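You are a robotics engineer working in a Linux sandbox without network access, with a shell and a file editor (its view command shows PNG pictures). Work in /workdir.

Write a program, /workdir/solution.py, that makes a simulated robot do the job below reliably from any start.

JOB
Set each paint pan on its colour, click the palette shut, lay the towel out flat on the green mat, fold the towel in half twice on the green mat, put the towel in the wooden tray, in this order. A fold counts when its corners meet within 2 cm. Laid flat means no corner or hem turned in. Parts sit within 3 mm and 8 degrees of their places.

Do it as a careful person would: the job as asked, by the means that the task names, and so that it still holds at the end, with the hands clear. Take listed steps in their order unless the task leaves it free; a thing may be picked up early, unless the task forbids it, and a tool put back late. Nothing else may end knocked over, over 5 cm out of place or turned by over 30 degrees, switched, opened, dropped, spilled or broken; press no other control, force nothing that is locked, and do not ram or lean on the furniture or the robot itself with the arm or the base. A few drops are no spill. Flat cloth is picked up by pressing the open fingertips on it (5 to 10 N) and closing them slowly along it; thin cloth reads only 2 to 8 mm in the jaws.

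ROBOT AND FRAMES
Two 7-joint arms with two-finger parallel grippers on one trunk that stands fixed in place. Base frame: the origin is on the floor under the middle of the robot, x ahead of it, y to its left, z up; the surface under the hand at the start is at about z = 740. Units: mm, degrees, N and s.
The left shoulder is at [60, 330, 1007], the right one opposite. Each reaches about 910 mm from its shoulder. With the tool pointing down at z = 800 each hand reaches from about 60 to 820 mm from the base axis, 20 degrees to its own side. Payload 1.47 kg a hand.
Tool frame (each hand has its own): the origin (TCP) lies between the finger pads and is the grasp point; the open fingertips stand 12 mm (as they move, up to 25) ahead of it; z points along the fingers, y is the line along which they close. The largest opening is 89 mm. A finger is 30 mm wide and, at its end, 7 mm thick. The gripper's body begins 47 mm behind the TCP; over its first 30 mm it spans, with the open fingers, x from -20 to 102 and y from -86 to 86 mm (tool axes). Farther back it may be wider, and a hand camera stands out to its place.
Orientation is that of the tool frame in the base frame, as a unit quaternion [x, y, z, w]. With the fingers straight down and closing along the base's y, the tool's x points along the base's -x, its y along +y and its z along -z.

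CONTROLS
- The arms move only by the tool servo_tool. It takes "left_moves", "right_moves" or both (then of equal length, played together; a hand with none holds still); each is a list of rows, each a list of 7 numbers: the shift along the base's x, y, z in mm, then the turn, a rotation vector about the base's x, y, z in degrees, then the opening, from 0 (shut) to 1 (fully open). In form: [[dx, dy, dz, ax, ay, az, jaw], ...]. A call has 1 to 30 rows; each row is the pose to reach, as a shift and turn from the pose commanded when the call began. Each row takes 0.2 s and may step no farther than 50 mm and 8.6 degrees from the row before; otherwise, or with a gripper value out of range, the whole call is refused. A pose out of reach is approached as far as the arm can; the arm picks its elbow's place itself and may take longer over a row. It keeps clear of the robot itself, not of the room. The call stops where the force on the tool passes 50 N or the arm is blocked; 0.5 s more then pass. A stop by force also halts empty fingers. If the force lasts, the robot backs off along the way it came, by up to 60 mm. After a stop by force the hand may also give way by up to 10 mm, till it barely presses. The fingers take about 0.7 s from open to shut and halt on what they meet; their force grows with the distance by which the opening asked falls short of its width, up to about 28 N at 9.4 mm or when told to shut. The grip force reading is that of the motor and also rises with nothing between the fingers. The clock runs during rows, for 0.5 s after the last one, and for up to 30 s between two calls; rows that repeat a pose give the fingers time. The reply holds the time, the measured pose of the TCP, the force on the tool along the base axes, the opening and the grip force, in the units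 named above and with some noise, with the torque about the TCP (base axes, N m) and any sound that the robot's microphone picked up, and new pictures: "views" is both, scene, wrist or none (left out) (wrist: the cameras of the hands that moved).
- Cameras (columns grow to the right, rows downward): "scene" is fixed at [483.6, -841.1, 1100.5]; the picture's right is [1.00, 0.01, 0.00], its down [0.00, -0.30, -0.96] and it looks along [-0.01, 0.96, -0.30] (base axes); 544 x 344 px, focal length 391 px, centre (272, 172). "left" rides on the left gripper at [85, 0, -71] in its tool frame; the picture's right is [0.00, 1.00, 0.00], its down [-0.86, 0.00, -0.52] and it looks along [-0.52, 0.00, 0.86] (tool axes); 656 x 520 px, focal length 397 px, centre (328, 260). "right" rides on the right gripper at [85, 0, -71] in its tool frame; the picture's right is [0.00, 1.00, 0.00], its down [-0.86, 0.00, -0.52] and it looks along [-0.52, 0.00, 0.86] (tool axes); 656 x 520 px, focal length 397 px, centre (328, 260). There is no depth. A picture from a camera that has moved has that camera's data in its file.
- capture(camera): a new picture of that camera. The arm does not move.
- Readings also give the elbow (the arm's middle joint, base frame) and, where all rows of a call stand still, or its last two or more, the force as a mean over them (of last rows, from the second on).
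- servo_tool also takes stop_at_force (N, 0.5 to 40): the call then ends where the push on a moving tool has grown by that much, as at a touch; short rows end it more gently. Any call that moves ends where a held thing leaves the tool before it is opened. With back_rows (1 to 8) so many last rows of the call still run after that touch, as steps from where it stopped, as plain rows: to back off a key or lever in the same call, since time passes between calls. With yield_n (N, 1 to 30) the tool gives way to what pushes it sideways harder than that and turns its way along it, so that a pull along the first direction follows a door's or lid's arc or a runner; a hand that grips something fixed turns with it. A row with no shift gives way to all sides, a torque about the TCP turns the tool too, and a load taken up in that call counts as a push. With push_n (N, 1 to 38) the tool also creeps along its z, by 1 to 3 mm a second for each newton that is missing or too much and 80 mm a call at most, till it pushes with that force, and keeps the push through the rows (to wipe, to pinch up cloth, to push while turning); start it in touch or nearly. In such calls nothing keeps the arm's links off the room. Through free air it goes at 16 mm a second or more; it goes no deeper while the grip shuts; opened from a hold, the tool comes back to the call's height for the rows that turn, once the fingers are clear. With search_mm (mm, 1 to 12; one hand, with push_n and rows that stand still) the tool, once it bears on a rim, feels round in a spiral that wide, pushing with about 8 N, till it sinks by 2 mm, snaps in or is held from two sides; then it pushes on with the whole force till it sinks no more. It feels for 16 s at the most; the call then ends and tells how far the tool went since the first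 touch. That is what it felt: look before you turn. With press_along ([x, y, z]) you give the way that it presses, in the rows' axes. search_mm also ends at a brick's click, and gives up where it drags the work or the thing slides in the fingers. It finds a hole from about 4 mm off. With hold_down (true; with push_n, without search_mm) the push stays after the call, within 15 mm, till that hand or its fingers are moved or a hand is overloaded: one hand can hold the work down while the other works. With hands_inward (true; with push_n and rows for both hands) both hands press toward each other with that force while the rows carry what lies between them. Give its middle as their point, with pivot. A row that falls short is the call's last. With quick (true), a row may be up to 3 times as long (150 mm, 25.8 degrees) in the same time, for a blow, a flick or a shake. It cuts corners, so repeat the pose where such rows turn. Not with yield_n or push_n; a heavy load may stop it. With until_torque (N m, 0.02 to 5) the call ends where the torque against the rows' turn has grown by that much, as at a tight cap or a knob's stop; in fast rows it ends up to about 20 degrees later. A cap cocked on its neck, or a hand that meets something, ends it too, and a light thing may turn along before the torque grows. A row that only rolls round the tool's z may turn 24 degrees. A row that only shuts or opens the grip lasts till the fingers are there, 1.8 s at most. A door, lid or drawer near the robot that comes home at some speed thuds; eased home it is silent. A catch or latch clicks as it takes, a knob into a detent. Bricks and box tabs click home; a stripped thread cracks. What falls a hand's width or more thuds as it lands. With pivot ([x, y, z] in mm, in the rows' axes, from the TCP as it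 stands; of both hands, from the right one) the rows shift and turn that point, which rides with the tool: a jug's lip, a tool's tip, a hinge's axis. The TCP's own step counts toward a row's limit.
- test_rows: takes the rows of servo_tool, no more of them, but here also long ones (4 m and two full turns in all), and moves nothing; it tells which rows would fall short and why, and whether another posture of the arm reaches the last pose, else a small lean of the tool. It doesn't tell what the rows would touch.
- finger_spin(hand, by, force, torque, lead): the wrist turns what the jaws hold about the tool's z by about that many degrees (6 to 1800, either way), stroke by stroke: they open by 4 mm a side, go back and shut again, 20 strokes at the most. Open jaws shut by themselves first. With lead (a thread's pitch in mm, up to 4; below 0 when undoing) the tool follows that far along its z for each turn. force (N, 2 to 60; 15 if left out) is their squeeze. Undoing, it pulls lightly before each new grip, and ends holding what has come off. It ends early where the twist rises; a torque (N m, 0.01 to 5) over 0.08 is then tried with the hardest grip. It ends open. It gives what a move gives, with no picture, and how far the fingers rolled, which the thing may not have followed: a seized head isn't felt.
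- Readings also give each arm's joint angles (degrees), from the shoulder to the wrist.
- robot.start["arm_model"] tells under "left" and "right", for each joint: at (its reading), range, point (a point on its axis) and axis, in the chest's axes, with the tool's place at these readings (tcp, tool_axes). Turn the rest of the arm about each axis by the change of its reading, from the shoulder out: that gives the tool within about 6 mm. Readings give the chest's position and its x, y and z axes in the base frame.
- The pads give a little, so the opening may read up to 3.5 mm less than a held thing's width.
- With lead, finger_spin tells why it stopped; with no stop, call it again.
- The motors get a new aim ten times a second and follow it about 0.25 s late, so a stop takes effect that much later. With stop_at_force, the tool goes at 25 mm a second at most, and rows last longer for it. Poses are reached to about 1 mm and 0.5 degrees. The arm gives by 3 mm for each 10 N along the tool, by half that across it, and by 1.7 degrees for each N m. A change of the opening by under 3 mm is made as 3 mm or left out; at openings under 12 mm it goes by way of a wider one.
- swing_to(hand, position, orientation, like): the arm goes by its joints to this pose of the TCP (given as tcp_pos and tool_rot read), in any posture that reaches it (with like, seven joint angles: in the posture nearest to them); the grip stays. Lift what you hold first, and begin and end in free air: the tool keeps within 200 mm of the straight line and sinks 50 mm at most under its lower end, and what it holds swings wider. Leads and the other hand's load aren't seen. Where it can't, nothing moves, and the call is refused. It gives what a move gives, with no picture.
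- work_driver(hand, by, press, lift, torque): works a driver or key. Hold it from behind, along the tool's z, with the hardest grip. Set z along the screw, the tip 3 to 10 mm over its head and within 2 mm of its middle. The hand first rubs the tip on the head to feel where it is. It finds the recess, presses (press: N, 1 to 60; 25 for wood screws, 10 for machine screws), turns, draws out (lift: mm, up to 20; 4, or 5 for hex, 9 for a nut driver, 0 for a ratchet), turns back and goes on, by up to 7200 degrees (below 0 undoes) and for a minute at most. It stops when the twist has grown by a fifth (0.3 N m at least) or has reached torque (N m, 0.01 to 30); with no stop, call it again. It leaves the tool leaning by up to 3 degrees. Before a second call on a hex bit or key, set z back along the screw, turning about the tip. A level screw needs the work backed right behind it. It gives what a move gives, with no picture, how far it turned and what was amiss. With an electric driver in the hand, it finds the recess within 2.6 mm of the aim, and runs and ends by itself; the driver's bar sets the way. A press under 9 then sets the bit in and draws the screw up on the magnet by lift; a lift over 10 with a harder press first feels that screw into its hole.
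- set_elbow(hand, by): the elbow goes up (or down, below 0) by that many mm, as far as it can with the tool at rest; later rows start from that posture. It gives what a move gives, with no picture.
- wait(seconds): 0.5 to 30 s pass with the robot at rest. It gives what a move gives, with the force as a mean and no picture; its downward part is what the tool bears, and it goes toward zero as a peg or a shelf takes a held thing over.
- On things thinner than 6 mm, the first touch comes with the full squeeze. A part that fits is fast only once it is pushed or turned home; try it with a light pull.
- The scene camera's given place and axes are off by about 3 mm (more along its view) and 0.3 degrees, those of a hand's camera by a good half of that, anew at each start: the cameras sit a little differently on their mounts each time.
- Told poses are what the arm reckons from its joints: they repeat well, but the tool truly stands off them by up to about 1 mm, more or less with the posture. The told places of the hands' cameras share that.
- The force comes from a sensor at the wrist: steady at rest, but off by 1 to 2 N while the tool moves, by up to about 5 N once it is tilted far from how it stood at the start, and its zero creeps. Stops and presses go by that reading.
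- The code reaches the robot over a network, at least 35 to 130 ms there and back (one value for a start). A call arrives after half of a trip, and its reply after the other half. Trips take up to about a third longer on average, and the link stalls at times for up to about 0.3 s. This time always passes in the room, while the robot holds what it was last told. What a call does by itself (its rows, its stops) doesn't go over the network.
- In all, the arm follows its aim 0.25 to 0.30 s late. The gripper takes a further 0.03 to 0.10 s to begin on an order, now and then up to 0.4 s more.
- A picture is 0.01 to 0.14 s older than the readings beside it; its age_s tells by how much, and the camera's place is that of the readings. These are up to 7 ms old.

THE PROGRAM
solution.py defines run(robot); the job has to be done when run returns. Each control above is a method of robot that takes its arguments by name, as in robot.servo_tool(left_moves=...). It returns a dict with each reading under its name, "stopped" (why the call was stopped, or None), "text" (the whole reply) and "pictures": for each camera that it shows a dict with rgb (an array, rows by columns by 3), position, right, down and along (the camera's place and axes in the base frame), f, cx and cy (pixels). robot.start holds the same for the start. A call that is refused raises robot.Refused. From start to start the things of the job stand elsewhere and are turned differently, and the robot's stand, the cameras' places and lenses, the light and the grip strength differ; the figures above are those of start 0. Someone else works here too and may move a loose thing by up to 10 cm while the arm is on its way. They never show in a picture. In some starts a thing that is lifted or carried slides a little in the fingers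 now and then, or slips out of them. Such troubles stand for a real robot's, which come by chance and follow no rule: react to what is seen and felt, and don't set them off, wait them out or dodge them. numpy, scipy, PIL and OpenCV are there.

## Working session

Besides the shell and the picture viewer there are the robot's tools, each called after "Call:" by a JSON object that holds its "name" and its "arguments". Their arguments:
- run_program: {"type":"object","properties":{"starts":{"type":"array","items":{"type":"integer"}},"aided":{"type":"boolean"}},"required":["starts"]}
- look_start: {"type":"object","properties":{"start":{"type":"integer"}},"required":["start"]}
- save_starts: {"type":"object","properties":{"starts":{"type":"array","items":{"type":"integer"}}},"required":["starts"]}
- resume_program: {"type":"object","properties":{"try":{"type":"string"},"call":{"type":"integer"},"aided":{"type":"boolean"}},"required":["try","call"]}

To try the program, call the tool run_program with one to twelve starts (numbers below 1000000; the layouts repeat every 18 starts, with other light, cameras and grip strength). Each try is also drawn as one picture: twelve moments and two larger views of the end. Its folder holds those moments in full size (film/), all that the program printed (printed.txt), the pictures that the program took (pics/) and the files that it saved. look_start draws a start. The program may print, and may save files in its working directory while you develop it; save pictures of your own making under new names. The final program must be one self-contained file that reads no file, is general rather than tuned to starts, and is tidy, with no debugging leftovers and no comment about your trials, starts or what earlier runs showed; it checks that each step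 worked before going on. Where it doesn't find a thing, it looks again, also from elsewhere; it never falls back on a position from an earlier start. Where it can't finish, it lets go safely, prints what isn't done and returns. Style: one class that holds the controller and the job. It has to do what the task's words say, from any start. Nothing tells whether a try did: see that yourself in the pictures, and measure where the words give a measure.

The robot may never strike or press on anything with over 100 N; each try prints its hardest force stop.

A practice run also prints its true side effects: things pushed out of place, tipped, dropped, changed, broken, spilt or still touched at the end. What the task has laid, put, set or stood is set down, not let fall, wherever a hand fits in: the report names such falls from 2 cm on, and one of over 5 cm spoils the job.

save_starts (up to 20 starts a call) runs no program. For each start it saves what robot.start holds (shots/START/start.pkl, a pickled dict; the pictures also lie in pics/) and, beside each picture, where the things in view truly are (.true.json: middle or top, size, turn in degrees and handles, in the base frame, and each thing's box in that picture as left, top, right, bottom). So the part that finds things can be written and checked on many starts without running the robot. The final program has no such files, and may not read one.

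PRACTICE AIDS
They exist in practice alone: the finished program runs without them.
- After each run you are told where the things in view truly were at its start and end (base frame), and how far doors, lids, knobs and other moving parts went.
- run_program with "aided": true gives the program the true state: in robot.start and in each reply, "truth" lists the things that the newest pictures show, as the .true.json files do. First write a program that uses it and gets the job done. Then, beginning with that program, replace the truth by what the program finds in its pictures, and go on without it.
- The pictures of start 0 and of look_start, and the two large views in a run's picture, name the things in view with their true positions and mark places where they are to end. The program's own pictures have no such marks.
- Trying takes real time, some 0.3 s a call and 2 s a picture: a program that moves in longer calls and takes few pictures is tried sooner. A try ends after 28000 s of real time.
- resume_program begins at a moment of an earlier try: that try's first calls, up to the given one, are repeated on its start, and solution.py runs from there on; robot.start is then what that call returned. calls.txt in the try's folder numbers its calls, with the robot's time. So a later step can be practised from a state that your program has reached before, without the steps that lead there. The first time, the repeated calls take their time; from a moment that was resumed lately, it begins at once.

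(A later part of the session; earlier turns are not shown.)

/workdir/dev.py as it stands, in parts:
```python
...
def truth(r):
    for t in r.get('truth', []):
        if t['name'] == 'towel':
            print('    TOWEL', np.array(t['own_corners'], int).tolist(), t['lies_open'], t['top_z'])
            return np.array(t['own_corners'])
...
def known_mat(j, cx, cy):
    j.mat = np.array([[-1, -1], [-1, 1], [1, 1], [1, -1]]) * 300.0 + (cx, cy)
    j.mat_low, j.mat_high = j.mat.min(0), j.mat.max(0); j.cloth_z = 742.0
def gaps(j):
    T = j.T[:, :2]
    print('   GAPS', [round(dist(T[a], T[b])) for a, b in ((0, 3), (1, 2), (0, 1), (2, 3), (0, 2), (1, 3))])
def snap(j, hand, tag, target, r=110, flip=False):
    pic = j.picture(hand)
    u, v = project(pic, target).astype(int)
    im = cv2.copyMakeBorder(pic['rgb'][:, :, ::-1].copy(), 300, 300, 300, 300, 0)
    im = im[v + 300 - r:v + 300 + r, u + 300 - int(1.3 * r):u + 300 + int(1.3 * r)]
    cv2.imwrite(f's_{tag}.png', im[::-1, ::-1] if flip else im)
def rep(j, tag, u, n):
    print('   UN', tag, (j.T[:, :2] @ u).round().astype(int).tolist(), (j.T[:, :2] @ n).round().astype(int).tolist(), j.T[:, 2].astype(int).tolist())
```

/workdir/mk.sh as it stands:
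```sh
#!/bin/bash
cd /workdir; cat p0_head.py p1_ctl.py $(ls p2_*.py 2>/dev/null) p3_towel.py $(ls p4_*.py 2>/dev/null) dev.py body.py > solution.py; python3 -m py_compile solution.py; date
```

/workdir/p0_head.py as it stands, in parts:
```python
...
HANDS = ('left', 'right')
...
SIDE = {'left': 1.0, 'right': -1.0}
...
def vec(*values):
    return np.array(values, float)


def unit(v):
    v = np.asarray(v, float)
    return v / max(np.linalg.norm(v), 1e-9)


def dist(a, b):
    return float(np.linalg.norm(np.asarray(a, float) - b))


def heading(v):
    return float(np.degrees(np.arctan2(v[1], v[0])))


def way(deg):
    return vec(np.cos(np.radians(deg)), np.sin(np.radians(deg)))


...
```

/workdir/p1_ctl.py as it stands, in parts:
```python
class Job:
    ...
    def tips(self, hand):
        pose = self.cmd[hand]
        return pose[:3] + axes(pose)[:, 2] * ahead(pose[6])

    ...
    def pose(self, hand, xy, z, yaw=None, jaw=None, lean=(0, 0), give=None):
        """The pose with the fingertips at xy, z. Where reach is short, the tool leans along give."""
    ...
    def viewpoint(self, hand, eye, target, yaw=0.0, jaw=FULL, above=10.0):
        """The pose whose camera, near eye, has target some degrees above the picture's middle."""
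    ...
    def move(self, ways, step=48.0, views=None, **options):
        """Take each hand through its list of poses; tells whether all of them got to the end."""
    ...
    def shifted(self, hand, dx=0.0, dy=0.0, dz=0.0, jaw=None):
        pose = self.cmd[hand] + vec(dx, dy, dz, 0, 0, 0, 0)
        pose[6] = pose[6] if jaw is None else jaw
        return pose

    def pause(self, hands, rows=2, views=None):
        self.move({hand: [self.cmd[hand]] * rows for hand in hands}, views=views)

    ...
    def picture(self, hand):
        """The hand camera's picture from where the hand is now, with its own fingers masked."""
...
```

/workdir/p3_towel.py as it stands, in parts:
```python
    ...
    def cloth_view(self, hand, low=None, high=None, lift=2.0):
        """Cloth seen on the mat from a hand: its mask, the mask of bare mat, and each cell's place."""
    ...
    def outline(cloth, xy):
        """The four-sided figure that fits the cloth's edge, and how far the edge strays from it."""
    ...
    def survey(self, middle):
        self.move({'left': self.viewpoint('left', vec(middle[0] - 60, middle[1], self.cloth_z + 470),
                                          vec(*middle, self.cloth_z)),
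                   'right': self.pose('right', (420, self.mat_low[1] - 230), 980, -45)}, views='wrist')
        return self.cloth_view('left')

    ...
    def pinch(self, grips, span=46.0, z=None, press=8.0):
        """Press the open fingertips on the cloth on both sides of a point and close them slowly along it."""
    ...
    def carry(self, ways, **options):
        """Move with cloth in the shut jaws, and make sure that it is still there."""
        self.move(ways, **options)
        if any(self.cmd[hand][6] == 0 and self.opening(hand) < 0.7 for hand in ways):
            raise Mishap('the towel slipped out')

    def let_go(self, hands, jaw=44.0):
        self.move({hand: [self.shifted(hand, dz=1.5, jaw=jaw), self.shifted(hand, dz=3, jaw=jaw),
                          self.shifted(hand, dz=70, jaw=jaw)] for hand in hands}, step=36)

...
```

```bash
cd /workdir; cat p3_towel.py; cat dev.py; cat body.py
```

```text
    # ------------------------------------------------------------------ the mat and the towel on it

    @staticmethod
    def green(rgb):
        """Where a plan view shows the mat, grid lines included."""
        tint = chroma(cv2.blur(rgb, (3, 3)))
        sure = (tint[..., 0] > 0.25) & (tint[..., 0] < 0.65) & (tint[..., 1] > 0.0) & (tint[..., 1] < 0.3)
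        u, v = np.median(tint[sure], axis=0) if sure.sum() > 300 else (0.42, 0.12)
        mat = (tint[..., 0] > 0.55 * u) & (tint[..., 1] > v - 0.17)
        return ~opened(~mat, 2)

    def find_mat(self):
        for eye in ((450, 280, 1270), (450, 180, 1270), (450, 400, 1270)):
            self.move({'left': self.viewpoint('left', eye, vec(eye[0] + 30, eye[1], self.table), above=0)},
                      views='wrist')
            rgb, seen, xy = plan_view(self.picture('left'), (100, -400), (950, 900), self.table + 2, 2.0)
            mat = largest(opened(self.green(rgb) & seen, 8))
            if mat.sum() < 100:
                continue
            box = cv2.minAreaRect(xy[mat].astype(np.float32))
            if min(box[1]) > 560 and max(box[1]) < 650:
                self.mat = cv2.boxPoints(box).astype(float)
                self.mat_low, self.mat_high = self.mat.min(0), self.mat.max(0)
                self.cloth_z = self.table + 2.0
                return
        raise Unfinished('the green mat was not found')

    def on_mat(self, xy, margin):
        inside = np.ones(xy.shape[:-1], bool)
        middle = self.mat.mean(0)
        for a, b in zip(self.mat, np.roll(self.mat, 1, 0)):
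            inside &= (xy - a) @ unit(middle - (a + b) / 2) > margin
        return inside

    def cloth_view(self, hand, low=None, high=None, lift=2.0):
        """Cloth seen on the mat from a hand: its mask, the mask of bare mat, and each cell's place."""
        low, high = (self.mat_low, self.mat_high) if low is None else (low, high)
        rgb, seen, xy = plan_view(self.picture(hand), low, high, self.cloth_z + lift)
        seen &= self.on_mat(xy, 5)
        green = self.green(rgb)
        cloth = largest(closed(opened(seen & ~green, 3), 2))
        cloth = ndimage.binary_fill_holes(cloth)
        self.show(rgb, cloth, seen)
        return cloth, seen & ~cloth, xy

    @staticmethod
    def corner_at(cloth, xy, point):
        """The way into the cloth at a point of its outline, and the angle that the outline makes there."""
        near = cloth & (np.linalg.norm(xy - point, axis=-1) < 45)
        return unit(xy[near].mean(0) - point), 360.0 * near.sum() / (np.pi * 45 ** 2)

    def points_of(self, cloth, bare, xy):
        """The pointed places of the cloth's outline that have bare mat round them, sharpest first."""
        known = (cloth | bare).astype(np.float32)
        window = disc(40).astype(np.float32)
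        angle = 360 * cv2.filter2D(cloth.astype(np.float32), -1, window, borderType=cv2.BORDER_CONSTANT) / window.sum()
        clear = cv2.erode(known, disc(6), borderValue=0) > 0
        rim = cloth & grown(bare, 1) & clear & (angle < 135)
        found = []
        for k in np.argsort(angle[rim]):
            point = xy[rim][k]
            if all(dist(point, other[0]) > 60 for other in found):
                found.append((point, *self.corner_at(cloth, xy, point)))
        return found

    @staticmethod
    def outline(cloth, xy):
        """The four-sided figure that fits the cloth's edge, and how far the edge strays from it."""
        if cloth.sum() < 5000:
            return None, np.inf
        contour = max(cv2.findContours(cloth.astype(np.uint8), cv2.RETR_EXTERNAL, cv2.CHAIN_APPROX_NONE)[0], key=len)
        edge = xy[contour[:, 0, 1], contour[:, 0, 0]]
        quad = cv2.boxPoints(cv2.minAreaRect(edge.astype(np.float32))).astype(float)
        for band in (25, 10, 5):
            lines = []
            for a, b in zip(quad, np.roll(quad, -1, 0)):
                along = unit(b - a)
                run, off = (edge - a) @ along, (edge - a) @ (along[1], -along[0])
                near = edge[(abs(off) < band) & (run > 15) & (run < dist(a, b) - 15)]
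                if len(near) < 40:
                    return quad, np.inf
                lines.append(cv2.fitLine(near.astype(np.float32), cv2.DIST_L1, 0, 0.01, 0.01).ravel())
            quad = np.array([p[2:] + p[:2] * np.linalg.solve(np.stack([p[:2], -q[:2]], 1), q[2:] - p[2:])[0]
                             for p, q in zip(np.roll(lines, 1, 0), lines)], float)
        stray = max(abs(cv2.pointPolygonTest(quad.astype(np.float32), tuple(map(float, p)), True)) for p in edge[::3])
        stray = max(stray, *(np.linalg.norm(edge - corner, axis=1).min() for corner in quad))
        middle = quad.mean(0)
        return np.array(sorted(quad, key=lambda p: heading(p - middle))), stray

    def survey(self, middle):
        self.move({'left': self.viewpoint('left', vec(middle[0] - 60, middle[1], self.cloth_z + 470),
                                          vec(*middle, self.cloth_z)),
                   'right': self.pose('right', (420, self.mat_low[1] - 230), 980, -45)}, views='wrist')
        return self.cloth_view('left')

    # ------------------------------------------------------------------ handling cloth

    def flush(self, hand, point, z, yaw, jaw):
        """The pose that has both fingertips on the level z."""
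        pose = self.pose(hand, point, z, yaw, jaw, give=way(yaw))
        pose[2] += 15 * abs(axes(pose)[2, 0])
        return pose

    def pinch(self, grips, span=46.0, z=None, press=8.0):
        """Press the open fingertips on the cloth on both sides of a point and close them slowly along it."""
        level = {hand: self.cloth_z if z is None else z for hand in grips}

        def pose(hand, jaw, height=0.0, rub=0.0):
            point, yaw = grips[hand]
            return self.flush(hand, point + rub * way(yaw), level[hand] + height, yaw, jaw)

        self.move({hand: [pose(hand, span, 50), pose(hand, span, 14), pose(hand, span, 5)] + [pose(hand, span)] * 3
                   for hand in grips}, step=[48] + [30] * 5)
        for hand in grips:
            level[hand] -= np.clip(0.3 * (press - self.force(hand)[2]), -6, 6)
        jaws = (*np.linspace(span, 13, int(span / 9)), 0, 0, 0)
        self.move({hand: [pose(hand, jaw, rub=0.6 * (-1) ** k) for k, jaw in enumerate(jaws)] for hand in grips})

    def slide(self, strokes, press=4.0):
        """Press the shut fingertips on the cloth and draw it along, from the first point of a stroke to the second."""
        level = {hand: self.cloth_z for hand in strokes}
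        yaws = {hand: self.easy_yaw(hand, a, heading(b - a) + 90) for hand, (a, b) in strokes.items()}
        if len(strokes) == 2:
            yaws = {hand: SIDE[hand] * 90 + wrap(yaw - 90, 180) for hand, yaw in yaws.items()}
        leans = {hand: max((self.pose(hand, p, self.cloth_z, yaws[hand], 0)[4:6] for p in stroke), key=np.linalg.norm)
                 for hand, stroke in strokes.items()}

        def pose(hand, end, height=0.0):
            pose = self.pose(hand, strokes[hand][end], level[hand] + height, yaws[hand], 0, leans[hand])
            pose[2] += abs(axes(pose)[2, :2]) @ (15, 7)
            return pose

        self.move({hand: [pose(hand, 0, 60), pose(hand, 0, 14), pose(hand, 0, 5)] + [pose(hand, 0)] * 3
                   for hand in strokes}, step=[48] + [30] * 5)
        for hand in strokes:
            level[hand] -= np.clip(0.3 * (press - self.force(hand)[2]), -6, 4)
        self.move({hand: [pose(hand, 0), pose(hand, 1), pose(hand, 1), pose(hand, 1, 45)] for hand in strokes},
                  step=[16, 16, 16, 30])

    def carry(self, ways, **options):
        """Move with cloth in the shut jaws, and make sure that it is still there."""
        self.move(ways, **options)
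        if any(self.cmd[hand][6] == 0 and self.opening(hand) < 0.7 for hand in ways):
            raise Mishap('the towel slipped out')

    def let_go(self, hands, jaw=44.0):
        self.move({hand: [self.shifted(hand, dz=1.5, jaw=jaw), self.shifted(hand, dz=3, jaw=jaw),
                          self.shifted(hand, dz=70, jaw=jaw)] for hand in hands}, step=36)

    def take_corner(self, hand, point, inward):
        """Look at a corner from close by and pinch a pleat across it, well clear of its tip."""
        yaw = self.easy_yaw(hand, point, heading(inward) + 90)
        self.move({hand: self.flush(hand, point + 30 * inward, self.cloth_z + 90, yaw, 46)}, views='wrist')
        found = [p for p in self.points_of(*self.cloth_view(hand, point - 130, point + 130)) if dist(p[0], point) < 60]
        print('corner', hand, point.round(), inward.round(2), found)
        if not found:
            raise Mishap('the corner is not where it was seen')
        point, inward, _ = min(found, key=lambda p: dist(p[0], point))
        yaw += wrap(heading(inward) + 90 - yaw, 180)
        self.pinch({hand: (point + 44 * inward, yaw)})
        self.facing[hand] = wrap(yaw - heading(inward))
        self.carry({hand: self.shifted(hand, dz=40)})

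    def trail(self, hand):
        """Hang the towel from one hand and draw its lowest tip out on the mat; returns the tip and the way in."""
        free, side = OTHER[hand], SIDE[hand]
        start = vec(self.mat_low[0] + 240, max(self.mat_low[1], -80) + (30 if hand == 'left' else 250))
        top = 510.0
        if self.cmd[free][6] == 0:
            self.carry({hand: self.pose(hand, start, self.cloth_z + 400),
                        free: self.pose(free, start - (0, side * 190), self.cloth_z + 270)})
            self.move({free: self.shifted(free, jaw=FULL)})
        watch = self.viewpoint(free, vec(start[0] - 30, start[1] - side * 310, self.cloth_z + 400),
                               vec(start[0], start[1] + side * 90, self.cloth_z), above=0)
        self.carry({hand: [self.pose(hand, start, self.cloth_z + top)] * 4, free: watch}, views='wrist')
        cloth, bare, xy = self.cloth_view(free)
        eye = self.picture(free)['position']
        length = 300.0
        if cloth.sum() > 300:
            seen_at = xy[cloth][np.argmax(-side * xy[cloth][:, 1])]
            share = (start[1] - eye[1]) / (seen_at[1] - eye[1])
            length = float(np.clip(top - (eye[2] - self.cloth_z) * (1 - share), 200, 480))
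        print('length', length)
        for _ in range(3):
            path = [(0, 25), (70, -20), (230, -160), (280, -170)]
            self.carry({hand: [self.pose(hand, start + (0, side * s), self.cloth_z + max(length + h, 50))
                               for s, h in path]}, step=40)
            cloth, bare, xy = self.cloth_view(free)
            if cloth.sum() > 300:
                tip = xy[cloth][np.argmax(-side * xy[cloth][:, 1])]
                print('tip', tip, self.tips(hand), self.corner_at(cloth, xy, tip))
                if side * (self.tips(hand)[1] - tip[1]) > 170:
                    return tip, self.corner_at(cloth, xy, tip)[0]
            self.carry({hand: self.pose(hand, start, self.cloth_z + length + 25)})
            length -= 70
        raise Mishap('no corner of the towel came to lie on the mat')

    def abreast(self, right, span, height, inward):
        """Poses of both hands side by side, each turned so that the cloth leaves it the given way."""
        poses = {}
        for hand in HANDS:
            point = right + (0, span * (hand == 'left'))
            out = heading(point - SHOULDER[hand][:2])
            yaw = out + wrap(inward * -SIDE[hand] + self.facing[hand] - out)
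            poses[hand] = self.pose(hand, point, self.cloth_z + height, yaw)
        return poses

    def stretch(self, right, span, height, inward):
        """Raise both hands and part them until the cloth between them is taut; returns their distance."""
        while span < 450:
            self.carry({hand: [pose] * 3 for hand, pose in self.abreast(right, span, height, inward).items()})
            pull = (self.force('right') - self.force('left'))[1] / 2
            print('stretch', span, pull)
            if pull > 0.6:
                return span - min(3 * pull, 8)
            span += 10 if pull > 0.3 else 16
        return span

    def lay(self, right, span, drop, inward):
        """Lay the sheet that hangs between the hands down so that it trails from them the given way."""
        back = np.sign(way(inward)[0] + 1e-3 * (inward < 90) - 1e-3 * (inward >= 90))
        path = [(drop + 85, drop + 30), (drop - 35, drop - 45), (70, 55), (15, 25), (0, 5)]
        poses = [self.abreast(right + (back * s, 0), span, h, inward) for s, h in path]
        self.carry({hand: [pose[hand] for pose in poses] for hand in HANDS}, step=36)

    # ------------------------------------------------------------------ spreading the towel

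    def spread(self, hand):
        """From any hold on the towel: find two opposite corners, then a long hem, and lay the towel down by it."""
        y = max(self.mat_low[1] + 75, 20)
        for turn in range(5):
            self.take_corner(OTHER[hand], *self.trail(hand))
            hand = OTHER[hand]
            if turn:
                span = self.stretch(vec(290, y), 300, 275, 90)
                if span > 335:
                    break
        else:
            raise Mishap('no two opposite corners were found')
        self.lay(vec(600, y), span, 235, 90)
        self.let_go(['left'])
        self.move({'left': self.viewpoint('left', vec(420, y + 260, self.cloth_z + 470), vec(480, y + 260, self.cloth_z))},
                  views='wrist')
        points = [p for p in self.points_of(*self.cloth_view('left')) if p[0][0] < 480 and 270 < dist(p[0], (600, y)) < 420]
        print(points)
        if not points:
            raise Mishap('the corner at the end of the long hem is hidden')
        self.take_corner('left', *max(points, key=lambda p: dist(p[0], (600, y)))[:2])
        self.carry({'left': self.pose('left', (540, y + 270), 900), 'right': self.pose('right', (600, y), 900)})
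        span = self.stretch(vec(650, y), 270, 310, 45)
        self.lay(vec(305, y), span, 260, 45)
        self.let_go(HANDS)
        return y

import time, pickle
def show(self, rgb, mask, seen=None):
    im = np.clip(rgb[:, :, ::-1], 0, 255).astype(np.uint8).copy()
    if seen is not None: im[~seen] //= 2
    cs, _ = cv2.findContours(mask.astype(np.uint8), cv2.RETR_LIST, cv2.CHAIN_APPROX_NONE)
    cv2.drawContours(im, cs, -1, (0, 0, 255), 1)
    self.shown = getattr(self, 'shown', 0) + 1
    cv2.imwrite(f'v{self.shown:02d}_{self.ncall}.png', im[::-1, ::-1])
def truth(r):
    for t in r.get('truth', []):
        if t['name'] == 'towel':
            print('    TOWEL', np.array(t['own_corners'], int).tolist(), t['lies_open'], t['top_z'])
            return np.array(t['own_corners'])
def call(self, name, **kw):
    t = time.time(); c0 = self.state['clock']
    self.state = r = getattr(self.robot, name)(**kw)
    self.ncall += 1
    notes = [l for l in r['text'].split('\n') if not l.startswith(('left_', 'right_', 'chest', 'clock', 'left joints', 'right joints'))]
    print(f"[{self.ncall} {name[:5]} t={r['clock']} +{r['clock']-c0:.1f} real {time.time()-t:.0f}]", *[f"{h[0]} {' '.join(f'{v:g}' for v in self.measured(h).round(1))} F{np.round(self.force(h),1).tolist()} g{r[h+'_finger_force']:.0f} q{[int(r[h+'_joint angles'][i]) for i in (0,1,2,6)]}".replace(', ',',') for h in HANDS if h + '_moves' in kw or kw.get('hand') == h], *notes)
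    if r.get('pictures'): self.T = truth(r)
    return r
Job.show = show; Job.call = call; Job.ncall = 0
def known_mat(j, cx, cy):
    j.mat = np.array([[-1, -1], [-1, 1], [1, 1], [1, -1]]) * 300.0 + (cx, cy)
    j.mat_low, j.mat_high = j.mat.min(0), j.mat.max(0); j.cloth_z = 742.0
def gaps(j):
    T = j.T[:, :2]
    print('   GAPS', [round(dist(T[a], T[b])) for a, b in ((0, 3), (1, 2), (0, 1), (2, 3), (0, 2), (1, 3))])
def snap(j, hand, tag, target, r=110, flip=False):
    pic = j.picture(hand)
    u, v = project(pic, target).astype(int)
    im = cv2.copyMakeBorder(pic['rgb'][:, :, ::-1].copy(), 300, 300, 300, 300, 0)
    im = im[v + 300 - r:v + 300 + r, u + 300 - int(1.3 * r):u + 300 + int(1.3 * r)]
    cv2.imwrite(f's_{tag}.png', im[::-1, ::-1] if flip else im)
def rep(j, tag, u, n):
    print('   UN', tag, (j.T[:, :2] @ u).round().astype(int).tolist(), (j.T[:, :2] @ n).round().astype(int).tolist(), j.T[:, 2].astype(int).tolist())
def halves(j, q):
    order = np.argsort(q @ way(45))
    return q[order[:2]].mean(0), q[order[2:]].mean(0)

def fold1(j, q, C, ang=135, off=6):
    R, L = (q[0] + q[1]) / 2, (q[2] + q[3]) / 2
    u = unit(L - R)
    a0 = heading(u)
    R, L = R + 16 * u + off * way(a0 - 90), L - 16 * u + off * way(a0 - 90)
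    j.pinch({'right': (R, a0 - 180), 'left': (L, a0)})
    half = dist(R, L) / 2 + 1.5
    mid = (R + L) / 2
    def both(c, ang, h):
        u = way(ang)
        return {'right': j.pose('right', c - half * u, j.cloth_z + h, ang - 180), 'left': j.pose('left', c + half * u, j.cloth_z + h, ang)}
    n = way(ang - 90)
    S = C - 62 * n
    def go(P, ang, **kw):
        j.carry({h: [p[h] for p in P] for h in HANDS}, views='scene', **kw)
        rep(j, 'f1', way(ang), way(ang - 90))
    go([both(mid, a0, 60), both(mid, a0, 155), both(mid, a0, 155)] + [both(S + 165 * n, ang, 155)] * 3, ang, step=30)
    go([both(S + 130 * n, ang, 120), both(S + 35 * n, ang, 30), both(S, ang, 6)], ang, step=22)
    j.let_go(HANDS, 30)

def fold2(j, S, E, press=6, span=50, lean=15, inset=4.5):
    n = unit(E - S); a = heading(n); u = way(a + 90)
    G = {'left': E - (inset + 14.5) * n, 'right': S + 14 * n}
    Y = {'left': a, 'right': a - 180}
    W = {'left': span, 'right': 84}
    rep(j, 'start', u, n)
    level = {h: 742.0 for h in HANDS}
    def pose(k, jaw, h=0, rub=0, s=0, out=0):
        p = j.pose(k, G[k] + (rub + SIDE[k] * out) * n + s * u, level[k] + h, Y[k], jaw, lean=-lean * n * (k == 'left'))
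        p[2] += 15 * abs(axes(p)[2, 0])
        return p
    j.move({k: pose(k, W[k], 90, out=30) for k in HANDS})
    j.move({k: [pose(k, W[k], 40), pose(k, W[k], 14), pose(k, W[k], 5)] + [pose(k, W[k])] * 3 for k in HANDS}, step=[48] + [30] * 5, views='wrist')
    snap(j, 'left', 'a0', vec(*G['left'], 755), 110)
    for k in HANDS:
        level[k] -= np.clip(0.3 * (press - j.force(k)[2]), -6, 6)
    for tag, fs in (('a', (1, .88, .76, .64, .64)), ('b', (.52, .4, .4)), ('d', (.28, .16, 0, 0, 0))):
        j.move({k: [pose(k, f * W[k], 0, 0.6 * (-1) ** i) for i, f in enumerate(fs)] for k in HANDS}, views='wrist')
        rep(j, tag, u, n)
        snap(j, 'left', tag, vec(*G['left'], 755), 110)
    P = lambda s, h: {k: pose(k, 0, h + 742 - level[k] + (2 if k == 'left' else 0), s=s, out=1) for k in HANDS}
    def go(ps, **kw):
        j.carry({h: [p[h] for p in ps] for h in HANDS}, views='both', **kw)
        rep(j, 'go', u, n)
    go([P(0, 100), P(60, 205), P(60, 205), P(60, 205)], step=30)
    snap(j, 'left', 'e', j.tips('left'), 110)
    go([P(20, 170), P(-70, 140), P(-130, 100), P(-180, 55), P(-205, 14)], step=25)
    j.move({h: [j.shifted(h, jaw=30), j.shifted(h, jaw=30), j.shifted(h, dz=70, jaw=30)] for h in HANDS}, step=36)

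def run(robot):
    j = Job(robot)
    known_mat(j, 490, 305); j.ncall = 48
    j.T = truth(robot.start)
    q, st = j.outline(*j.cloth_view('left')[::2]); print(q.round(), st)
    for h in HANDS: j.untwist(h)
    fold1(j, q, vec(480, 220))
    cloth, bare, xy = j.survey((480, 220)); gaps(j)
    q, st = j.outline(cloth, xy)
    fold2(j, *halves(j, q))
    j.move({'right': j.pose('right', (500, -200), 950)})
    j.untwist('right')
    cloth, bare, xy = j.survey((540, 160)); gaps(j)
```

```bash
cd /workdir; tail -22 runs/034_start0/calls.txt | cut -c1-150; grep -E "GAPS|UN" runs/034_start0/printed.txt | cut -c1-160; ls runs/034_start0 runs/032_start0 | head -60
```

```text
45 103.1 s servo_tool
46 107.6 s servo_tool
47 111.5 s servo_tool
48 114.5 s servo_tool
49 116.5 s swing_to
50 120.8 s servo_tool
51 123.6 s servo_tool
52 127.7 s servo_tool
53 130.5 s servo_tool
54 132.0 s servo_tool
55 136.2 s servo_tool
56 139.6 s servo_tool
57 141.6 s servo_tool
58 143.9 s servo_tool
59 145.1 s servo_tool
60 147.0 s servo_tool
61 149.9 s servo_tool
62 153.6 s servo_tool
63 155.3 s servo_tool
64 157.9 s servo_tool
65 161.6 s swing_to
66 164.7 s servo_tool
   UN f1 [16, -373, -383, -1] [593, 621, 603, 599] [778, 769, 765, 766]
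   UN f1 [18, -375, -384, 5] [552, 564, 561, 559] [748, 743, 743, 751]
   GAPS [16, 10, 393, 389, 402, 380]
   UN start [3, -391, -400, -11] [552, 553, 550, 559] [748, 743, 743, 751]
   UN a [-6, -383, -392, -18] [542, 546, 541, 551] [748, 743, 743, 751]
   UN b [-12, -375, -385, -21] [536, 543, 538, 544] [748, 743, 743, 750]
   UN d [-21, -364, -375, -27] [530, 541, 535, 538] [748, 743, 743, 749]
   UN go [-135, -177, -151, -129] [534, 544, 539, 529] [774, 790, 767, 771]
   UN go [-229, -258, -233, -235] [537, 556, 544, 527] [747, 746, 743, 754]
   GAPS [11, 28, 36, 16, 8, 37]
runs/032_start0:
calls.txt
film
film.png
pics
printed.txt
s_a.png
s_b.png
s_d.png
solution.py
v01_48.png
v02_58.png
v03_69.png

runs/034_start0:
calls.txt
film
film.png
pics
printed.txt
s_a.png
s_a0.png
s_b.png
s_d.png
s_e.png
solution.py
v01_48.png
v02_55.png
v03_66.png
```

```bash
cd /workdir; cat tmp/mo.py; python3 tmp/mo.py tmp/m.png 4 1.0 runs/034_start0/s_a.png runs/034_start0/s_b.png runs/034_start0/s_d.png runs/034_start0/s_e.png runs/032_start0/s_a.png runs/032_start0/s_b.png runs/032_start0/s_d.png; python3 tmp/mo.py tmp/m2.png 2 0.8 runs/034_start0/v02_55.png runs/034_start0/v03_66.png
```

```text
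import sys,cv2,numpy as np,glob,os
# usage: mo.py out cols scale files...
out,cols,sc=sys.argv[1],int(sys.argv[2]),float(sys.argv[3])
ims=[]
for f in sys.argv[4:]:
    im=cv2.imread(f)
    im=cv2.resize(im,None,fx=sc,fy=sc,interpolation=cv2.INTER_AREA if sc<1 else cv2.INTER_CUBIC)
    cv2.putText(im,os.path.basename(f)[:-4],(4,14),0,0.5,(0,255,255),1)
    ims.append(im)
H=max(i.shape[0] for i in ims);W=max(i.shape[1] for i in ims)
rows=(len(ims)+cols-1)//cols
M=np.zeros((H*rows,W*cols,3),np.uint8)
for k,im in enumerate(ims):
    r,c=divmod(k,cols);M[r*H:r*H+im.shape[0],c*W:c*W+im.shape[1]]=im
cv2.imwrite(out,M)
```

View /workdir/tmp/m.png

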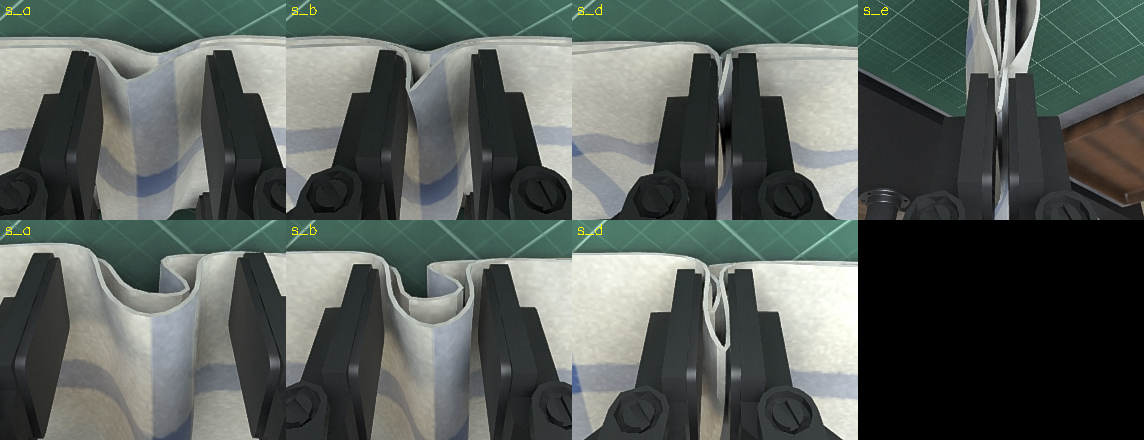

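View /workdir/tmp/m2.png

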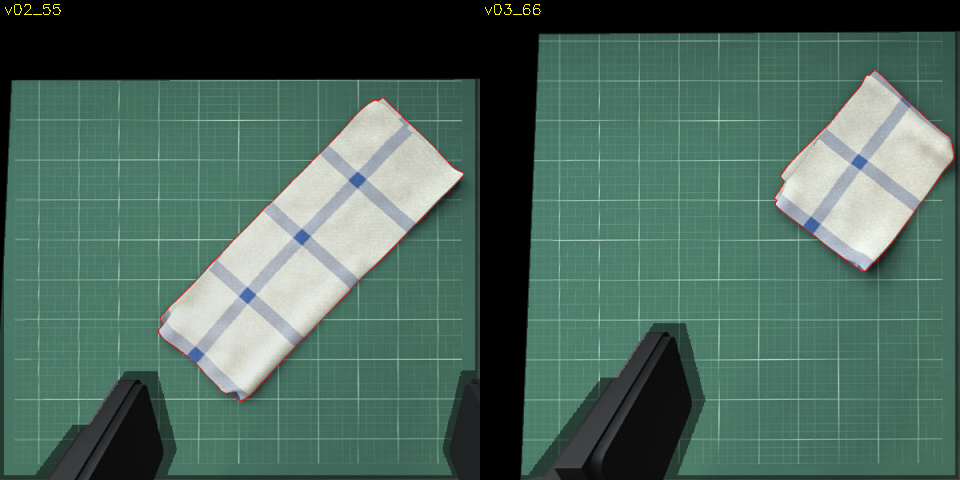

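```bash
cd /workdir; cp body.py tmp/body034.py; cat > body.py <<'EOF'
def halves(j, q):
    order = np.argsort(q @ way(45))
    return q[order[:2]].mean(0), q[order[2:]].mean(0)
def gaps3(j):
    T = j.T
    print('   GAPS3', [round(dist(T[a], T[b])) for a, b in ((0, 3), (1, 2), (0, 1), (2, 3), (0, 2), (1, 3))])
def run(robot):
    j = Job(robot)
    known_mat(j, 490, 305); j.ncall = 55
    j.T = truth(robot.start)
    q, st = j.outline(*j.cloth_view('left')[::2]); print(q.round(), st)
    S, E = halves(j, q)
    n = unit(E - S); a = heading(n); u = way(a + 90)
    G = S + 14 * n
    j.pinch({'left': (G, a)}, span=84, press=7)
    def P(s, h, t=0, lean=0): return j.pose('left', G + s * u + t * n, 742 + h, a, 0, lean=-lean * n)
    def go(ps, **kw):
        j.carry({'left': ps}, views='both', **kw); rep(j, 'go', u, n); gaps3(j)
    j.move({'right': j.viewpoint('right', vec(420, -130, 1000), vec(470, 200, 830), yaw=-30)})
    go([P(0, 60, 10, 15), P(0, 130, 40, 30)], step=25); j.picture('right')
    go([P(0, 290, 100, 37)] * 5, step=25); j.picture('right')
    d = unit(200 * u - 150 * n)
    def Q(s, h): return j.pose('left', G + 100 * n + 100 * u - s * u, 742 + h, a, 0, lean=-37 * n * min(1, h / 200))
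    go([Q(0, 260), Q(60, 215), Q(160, 140), Q(240, 70), Q(280, 14)], step=25); j.picture('right')
    j.let_go(['left'], 30)
    j.survey((520, 170)); gaps(j)
EOF
./mk.sh
```

```text
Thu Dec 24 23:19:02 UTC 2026
```

Call:
{"name": "resume_program", "arguments": {"try": "034_start0", "call": 55, "aided": true}}

```text
start 0: the program ran to its end; ended at 160 s after 11 calls; force stops 0; side effects: none; picture: runs/035_start0/film.png
truly, at the start (base frame, mm): pocket palette middle [465.0, -110.0, 745.0], turned -90.0 degrees; paint pan middle [521.0, -86.0, 747.0], turned -2.0 degrees; paint pan middle [461.0, -230.0, 747.0], turned 122.0 degrees; paint pan middle [640.0, -126.0, 747.0], turned -105.0 degrees; paint pan middle [531.0, -196.0, 747.0], turned -78.0 degrees; paint pan middle [614.0, -45.0, 747.0], turned 100.0 degrees; paint pan middle [585.0, -139.0, 747.0], turned -96.0 degrees; paint pan middle [679.0, -187.0, 747.0], turned -143.0 degrees; palette lid middle [585.0, -259.0, 750.0], turned -178.0 degrees; towel middle [754.0, -119.0, 758.0], its own corners [[761.0, -69.0, 754.0], [821.0, -216.0, 741.0], [757.0, -147.0, 772.0], [662.0, -9.0, 741.0]], 26% lying open; green mat top [490.0, 305.0, 742.0], turned 90.0 degrees; cloth tray top [318.0, -150.0, 745.0], turned -90.0 degrees; wooden tray middle [318.0, -150.0, 752.0], turned -90.0 degrees
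truly, at the end (base frame, mm): pocket palette middle [465.0, -110.0, 745.0], turned -90.0 degrees; paint pan middle [521.0, -86.0, 747.0], turned -2.0 degrees; paint pan middle [461.0, -230.0, 747.0], turned 122.0 degrees; paint pan middle [640.0, -126.0, 747.0], turned -105.0 degrees; paint pan middle [531.0, -196.0, 747.0], turned -78.0 degrees; paint pan middle [614.0, -45.0, 747.0], turned 100.0 degrees; paint pan middle [585.0, -139.0, 747.0], turned -96.0 degrees; paint pan middle [679.0, -187.0, 747.0], turned -143.0 degrees; palette lid middle [585.0, -259.0, 750.0], turned -178.0 degrees; towel middle [590.0, 195.0, 753.0], its own corners [[507.0, 278.0, 751.0], [542.0, 200.0, 743.0], [485.0, 243.0, 754.0], [518.0, 276.0, 751.0]], 24% lying open; green mat top [490.0, 305.0, 742.0], turned 90.0 degrees; cloth tray top [318.0, -150.0, 745.0], turned -90.0 degrees; wooden tray middle [318.0, -150.0, 752.0], turned -90.0 degrees
    TOWEL [[377, 403, 748], [664, 134, 743], [668, 125, 743], [392, 399, 751]] 0.52 755.0
[[569.  26.]
 [673. 132.]
 [382. 416.]
 [284. 305.]] 10.534478350377153
[56 servo t=139.6 +3.4 real 7] l 437.3 175.1 757.9 47 0.2 0.1 83.6 F[-0.7,0.5,5.1] g2 q[1,13,19,77]
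[57 servo t=142.7 +3.1 real 14] l 438.2 174.8 768.4 47.2 0.2 0.1 4.8 F[1.4,0.6,5.3] g3 q[0,11,20,76]
[58 servo t=145.3 +2.6 real 13] r 381.2 -32.1 962.9 -29.8 32.9 52.2 88.4 F[-0.4,0.4,0.2] g0 q[115,-52,-65,13]
[59 servo t=147.3 +2.0 real 13] l 471.7 213.6 893.1 47 -20.6 -21.6 4.8 F[0.3,0.4,-0.4] g2 q[-15,12,21,43]
    TOWEL [[391, 311, 748], [570, 138, 743], [570, 127, 743], [406, 315, 751]] 0.27 888.0
   UN go [-73, -322, -329, -81] [494, 490, 482, 507] [748, 743, 743, 751]
   GAPS3 [16, 11, 249, 250, 257, 241]
[60 servo t=150.3 +3.0 real 13] l 514.3 259.3 1050.9 47 -25.4 -26.9 4.8 F[0.4,0.5,-0.4] g3 q[-19,18,18,46]
    TOWEL [[507, 265, 822], [515, 239, 824], [495, 232, 807], [510, 273, 823]] 0.11 1048.0
   UN go [-189, -212, -203, -185] [540, 527, 508, 548] [822, 824, 807, 823]
   GAPS3 [9, 27, 27, 46, 38, 34]
[61 servo t=155.3 +5.0 real 24] l 638 126.6 781 46.9 -1.8 -1.6 4.8 F[0.6,0.6,0.6] g3 q[8,41,13,70]
    TOWEL [[507, 276, 751], [542, 200, 743], [486, 243, 753], [518, 274, 751]] 0.23 782.0
   UN go [-181, -259, -188, -191] [548, 517, 510, 554] [751, 743, 753, 751]
   GAPS3 [11, 71, 84, 45, 39, 78]
[62 servo t=157.0 +1.7 real 6] l 635.8 125.8 849.9 46.8 -1.7 -1.8 29.6 F[-0.2,0.1,-0.7] g0 q[8,35,13,69]
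[63 servo t=159.5 +2.5 real 4] l 418.4 169.5 1109.5 0.1 28.4 0.1 88.8 F[-0.9,-1.1,-0.5] g0 q[11,-37,14,26] r 420 -225.8 992 -44.8 0 -0 88.4 F[-0.2,0.1,0.0] g0 q[9,-19,5,59]
    TOWEL [[507, 278, 751], [542, 200, 743], [485, 243, 754], [518, 276, 751]] 0.24 777.0
   GAPS [11, 71, 85, 47, 41, 80]
```

```bash
cd /workdir; ls runs/035_start0/pics | grep png; python3 tmp/mo.py tmp/m.png 3 0.6 $(ls runs/035_start0/pics/*right.png | head -4) runs/035_start0/v02*
```

```text
078_left.png
078_right.png
084_left.png
084_scene.png
085_right.png
086_left.png
086_scene.png
087_right.png
088_left.png
088_scene.png
089_right.png
091_left.png
091_right.png
```

View /workdir/tmp/m.png

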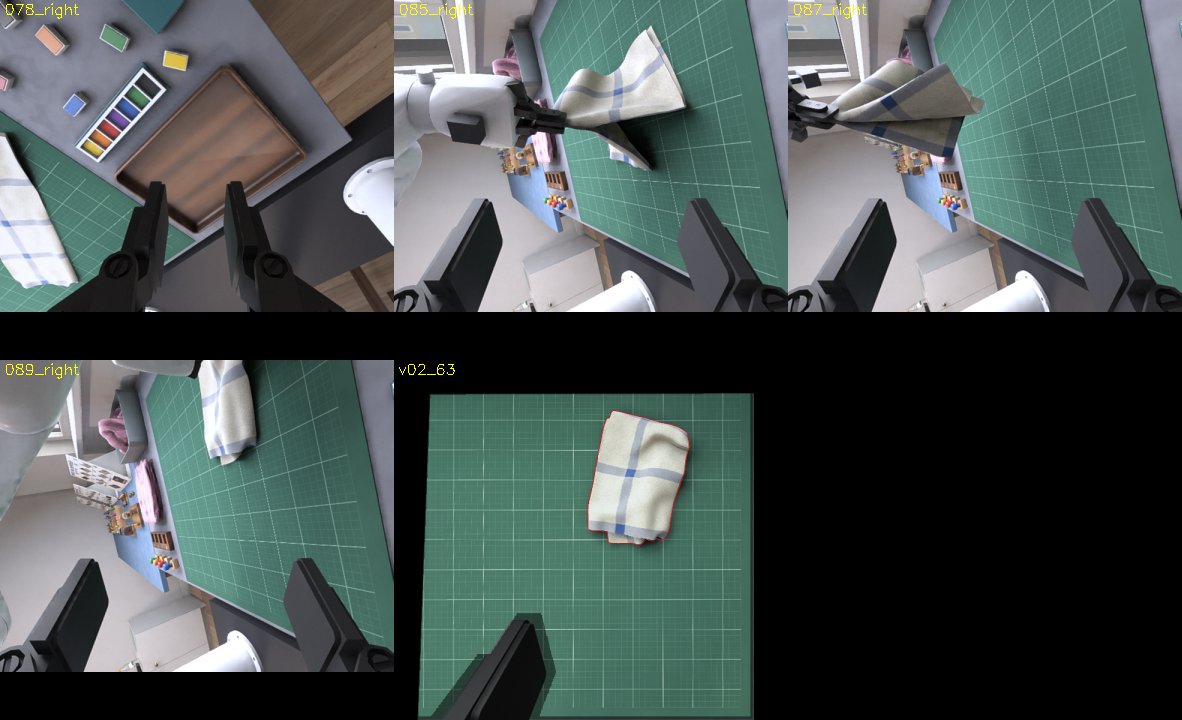

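```bash
cd /workdir; cat >> dev.py <<'EOF'
def halves(j, q):
    order = np.argsort(q @ way(45))
    return q[order[:2]].mean(0), q[order[2:]].mean(0)
def gaps3(j):
    T = j.T
    print('   GAPS3', [round(dist(T[a], T[b])) for a, b in ((0, 3), (1, 2), (0, 1), (2, 3), (0, 2), (1, 3))])
EOF
cat > body.py <<'EOF'
def run(robot):
    j = Job(robot)
    known_mat(j, 490, 305); j.ncall = 55
    j.T = truth(robot.start)
    q, st = j.outline(*j.cloth_view('left')[::2]); print(q.round(), st)
    S, E = halves(j, q)
    n = unit(E - S); a = heading(n); u = way(a + 90)
    G = S + 14 * n
    j.move({'left': j.pose('left', E + 20 * n, 742 + 70, a, 84)})
    j.pinch({'right': (G, a - 180)}, span=84, press=7)
    j.pause(['left'], 1, views='wrist'); snap(j, 'left', 'h0', vec(*(E - 10 * n), 755), 110)
    for h, t in ((20, 0), (40, 3), (60, 8), (85, 15)):
        j.carry({'right': [j.pose('right', G + t * n, 742 + h, a - 180, 0)] * 2, 'left': j.cmd['left']}, views='both', step=20)
        rep(j, f'h{h}', u, n); gaps3(j)
        snap(j, 'left', f'h{h}', vec(*(E - 10 * n), 755), 110)
EOF
./mk.sh
```

```text
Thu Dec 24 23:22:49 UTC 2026
```

Call:
{"name": "resume_program", "arguments": {"try": "034_start0", "call": 55, "aided": true}}

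```text
start 0: the program ran to its end; ended at 152 s after 8 calls; force stops 0; side effects: paint towel is still touched; picture: runs/036_start0/film.png
truly, at the start (base frame, mm): pocket palette middle [465.0, -110.0, 745.0], turned -90.0 degrees; paint pan middle [521.0, -86.0, 747.0], turned -2.0 degrees; paint pan middle [461.0, -230.0, 747.0], turned 122.0 degrees; paint pan middle [640.0, -126.0, 747.0], turned -105.0 degrees; paint pan middle [531.0, -196.0, 747.0], turned -78.0 degrees; paint pan middle [614.0, -45.0, 747.0], turned 100.0 degrees; paint pan middle [585.0, -139.0, 747.0], turned -96.0 degrees; paint pan middle [679.0, -187.0, 747.0], turned -143.0 degrees; palette lid middle [585.0, -259.0, 750.0], turned -178.0 degrees; towel middle [754.0, -119.0, 758.0], its own corners [[761.0, -69.0, 754.0], [821.0, -216.0, 741.0], [757.0, -147.0, 772.0], [662.0, -9.0, 741.0]], 26% lying open; green mat top [490.0, 305.0, 742.0], turned 90.0 degrees; cloth tray top [318.0, -150.0, 745.0], turned -90.0 degrees; wooden tray middle [318.0, -150.0, 752.0], turned -90.0 degrees
truly, at the end (base frame, mm): pocket palette middle [465.0, -110.0, 745.0], turned -90.0 degrees; paint pan middle [521.0, -86.0, 747.0], turned -2.0 degrees; paint pan middle [461.0, -230.0, 747.0], turned 122.0 degrees; paint pan middle [640.0, -126.0, 747.0], turned -105.0 degrees; paint pan middle [531.0, -196.0, 747.0], turned -78.0 degrees; paint pan middle [614.0, -45.0, 747.0], turned 100.0 degrees; paint pan middle [585.0, -139.0, 747.0], turned -96.0 degrees; paint pan middle [679.0, -187.0, 747.0], turned -143.0 degrees; palette lid middle [585.0, -259.0, 750.0], turned -178.0 degrees; towel middle [471.0, 209.0, 772.0], its own corners [[376.0, 341.0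, 748.0], [608.0, 129.0, 743.0], [611.0, 117.0, 743.0], [391.0, 342.0, 752.0]], 36% lying open; green mat top [490.0, 305.0, 742.0], turned 90.0 degrees; cloth tray top [318.0, -150.0, 745.0], turned -90.0 degrees; wooden tray middle [318.0, -150.0, 752.0], turned -90.0 degrees
    TOWEL [[377, 403, 748], [664, 134, 743], [668, 125, 743], [392, 399, 751]] 0.52 755.0
[[569.  26.]
 [673. 132.]
 [382. 416.]
 [284. 305.]] 10.522116003910387
[56 servo t=138.4 +2.2 real 2] l 542 287.7 825.7 46.9 -0.3 0 86 F[0.7,0.0,0.1] g0 q[-1,14,6,53]
[57 servo t=142.7 +4.3 real 7] r 436.8 176.4 758 -132.9 0.1 0.3 84.4 F[-1.1,-0.3,3.2] g1 q[70,48,-21,174]
[58 servo t=145.7 +3.0 real 14] r 437.9 177.1 768.6 -133.2 0.2 0.2 4 F[-0.3,-0.3,4.5] g10 q[70,47,-22,174]
[59 servo t=146.6 +0.9 real 4] l 541.4 288.5 825.6 46.9 -0 0.1 82.8 F[0.0,0.1,0.2] g0 q[-1,14,6,53]
    TOWEL [[366, 371, 748], [634, 123, 743], [636, 114, 743], [382, 371, 752]] 0.45 774.0
[60 servo t=147.8 +1.2 real 7] l 541.4 288.5 825.6 46.9 -0 0.1 82.8 F[0.0,0.0,0.2] g0 q[-1,14,6,53] r 437.1 175.6 786.7 -133.1 0 0 4 F[-0.4,0.1,-0.1] g11 q[70,45,-22,174]
    TOWEL [[367, 370, 748], [633, 124, 743], [635, 114, 743], [383, 369, 752]] 0.45 789.0
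   UN h20 [-16, -378, -386, -28] [521, 523, 517, 531] [748, 743, 743, 752]
   GAPS3 [17, 10, 362, 359, 371, 350]
[61 servo t=149.1 +1.3 real 6] l 541.4 288.5 825.6 46.9 -0 0.1 82.8 F[0.1,0.1,0.1] g0 q[-1,14,6,53] r 438.9 178.2 807.1 -133.1 0 0 4 F[0.0,0.3,0.1] g10 q[70,44,-23,175]
    TOWEL [[369, 363, 748], [627, 124, 743], [629, 113, 743], [384, 363, 752]] 0.43 809.0
   UN h40 [-22, -374, -382, -33] [517, 519, 512, 527] [748, 743, 743, 752]
   GAPS3 [16, 11, 352, 350, 361, 341]
[62 servo t=150.4 +1.3 real 7] l 541.4 288.6 825.6 46.9 -0 0.1 82.8 F[0.1,0.0,0.1] g0 q[-1,14,6,53] r 442.1 182.1 826.9 -133.1 0 0 4 F[-0.1,0.0,-0.3] g10 q[70,43,-23,176]
    TOWEL [[371, 354, 748], [619, 125, 743], [622, 113, 743], [386, 354, 752]] 0.4 828.0
   UN h60 [-29, -367, -377, -40] [512, 514, 507, 522] [748, 743, 743, 752]
   GAPS3 [16, 12, 338, 337, 348, 327]
[63 servo t=151.7 +1.3 real 6] l 541.4 288.6 825.6 46.9 -0 0.1 82.8 F[0.2,0.2,0.2] g0 q[-1,14,6,53] r 447.3 186.7 851.4 -133.1 0 0 4 F[-0.1,-0.1,0.2] g11 q[71,44,-26,175]
    TOWEL [[376, 341, 748], [608, 129, 743], [611, 117, 743], [391, 342, 752]] 0.36 853.0
   UN h85 [-42, -356, -367, -52] [506, 509, 503, 517] [748, 743, 743, 752]
   GAPS3 [16, 12, 314, 315, 325, 304]
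```

```bash
cd /workdir; python3 tmp/mo.py tmp/m.png 5 1.0 runs/036_start0/s_h{0,20,40,60,85}.png
```

```text
(no output)
```

View /workdir/tmp/m.png

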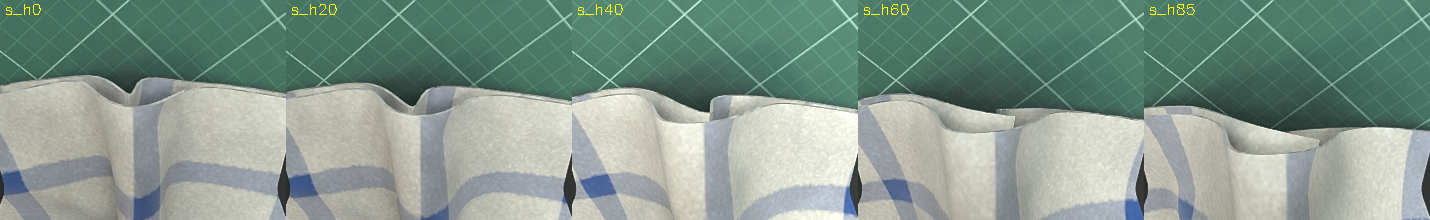

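```bash
cd /workdir; cat > body.py <<'EOF'
def fold2(j, S, E, H=15, zl=745, span=70, inset=18):
    n = unit(E - S); a = heading(n); u = way(a + 90)
    G = {'left': E - inset * n, 'right': S + 14 * n}
    Y = {'left': a, 'right': a - 180}
    j.move({'left': j.pose('left', E + 20 * n, 742 + 70, a, span)})
    j.pinch({'right': (G['right'], a - 180)}, span=84, press=7)
    L = lambda z, jaw, rub=0: j.pose('left', G['left'] + rub * n, z, a, jaw)
    j.carry({'right': j.pose('right', G['right'], 742 + H, a - 180, 0), 'left': [L(800, span), L(zl, span), L(zl, span)]}, views='wrist', step=25)
    snap(j, 'left', 'a', vec(*G['left'], 755), 110)
    for tag, fs in (('b', (.85, .7, .55, .4, .4)), ('d', (.28, .16, 0, 0, 0))):
        j.move({'left': [L(zl, f * span, 0.6 * (-1) ** i) for i, f in enumerate(fs)]}, views='wrist')
        rep(j, tag, u, n)
        snap(j, 'left', tag, vec(*G['left'], 755), 110)
    dz = {'left': 0, 'right': 0}
    P = lambda s, h: {k: j.pose(k, G[k] + s * u + SIDE[k] * n, 742 + h + dz[k], Y[k], 0) for k in HANDS}
    def go(ps, **kw):
        j.carry({h: [p[h] for p in ps] for h in HANDS}, views='both', **kw)
        rep(j, 'go', u, n); gaps3(j)
    go([P(0, 100), P(60, 205), P(60, 205), P(60, 205)], step=30)
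    snap(j, 'left', 'e', j.tips('left'), 110)
    go([P(20, 170), P(-70, 140), P(-130, 100), P(-180, 55), P(-205, 14)], step=25)
    j.move({h: [j.shifted(h, jaw=30), j.shifted(h, jaw=30), j.shifted(h, dz=70, jaw=30)] for h in HANDS}, step=36)
def run(robot):
    j = Job(robot)
    known_mat(j, 490, 305); j.ncall = 55
    j.T = truth(robot.start)
    q, st = j.outline(*j.cloth_view('left')[::2]); print(q.round(), st)
    fold2(j, *halves(j, q))
    j.survey((540, 160)); gaps(j)
EOF
./mk.sh
```

```text
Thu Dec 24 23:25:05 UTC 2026
```

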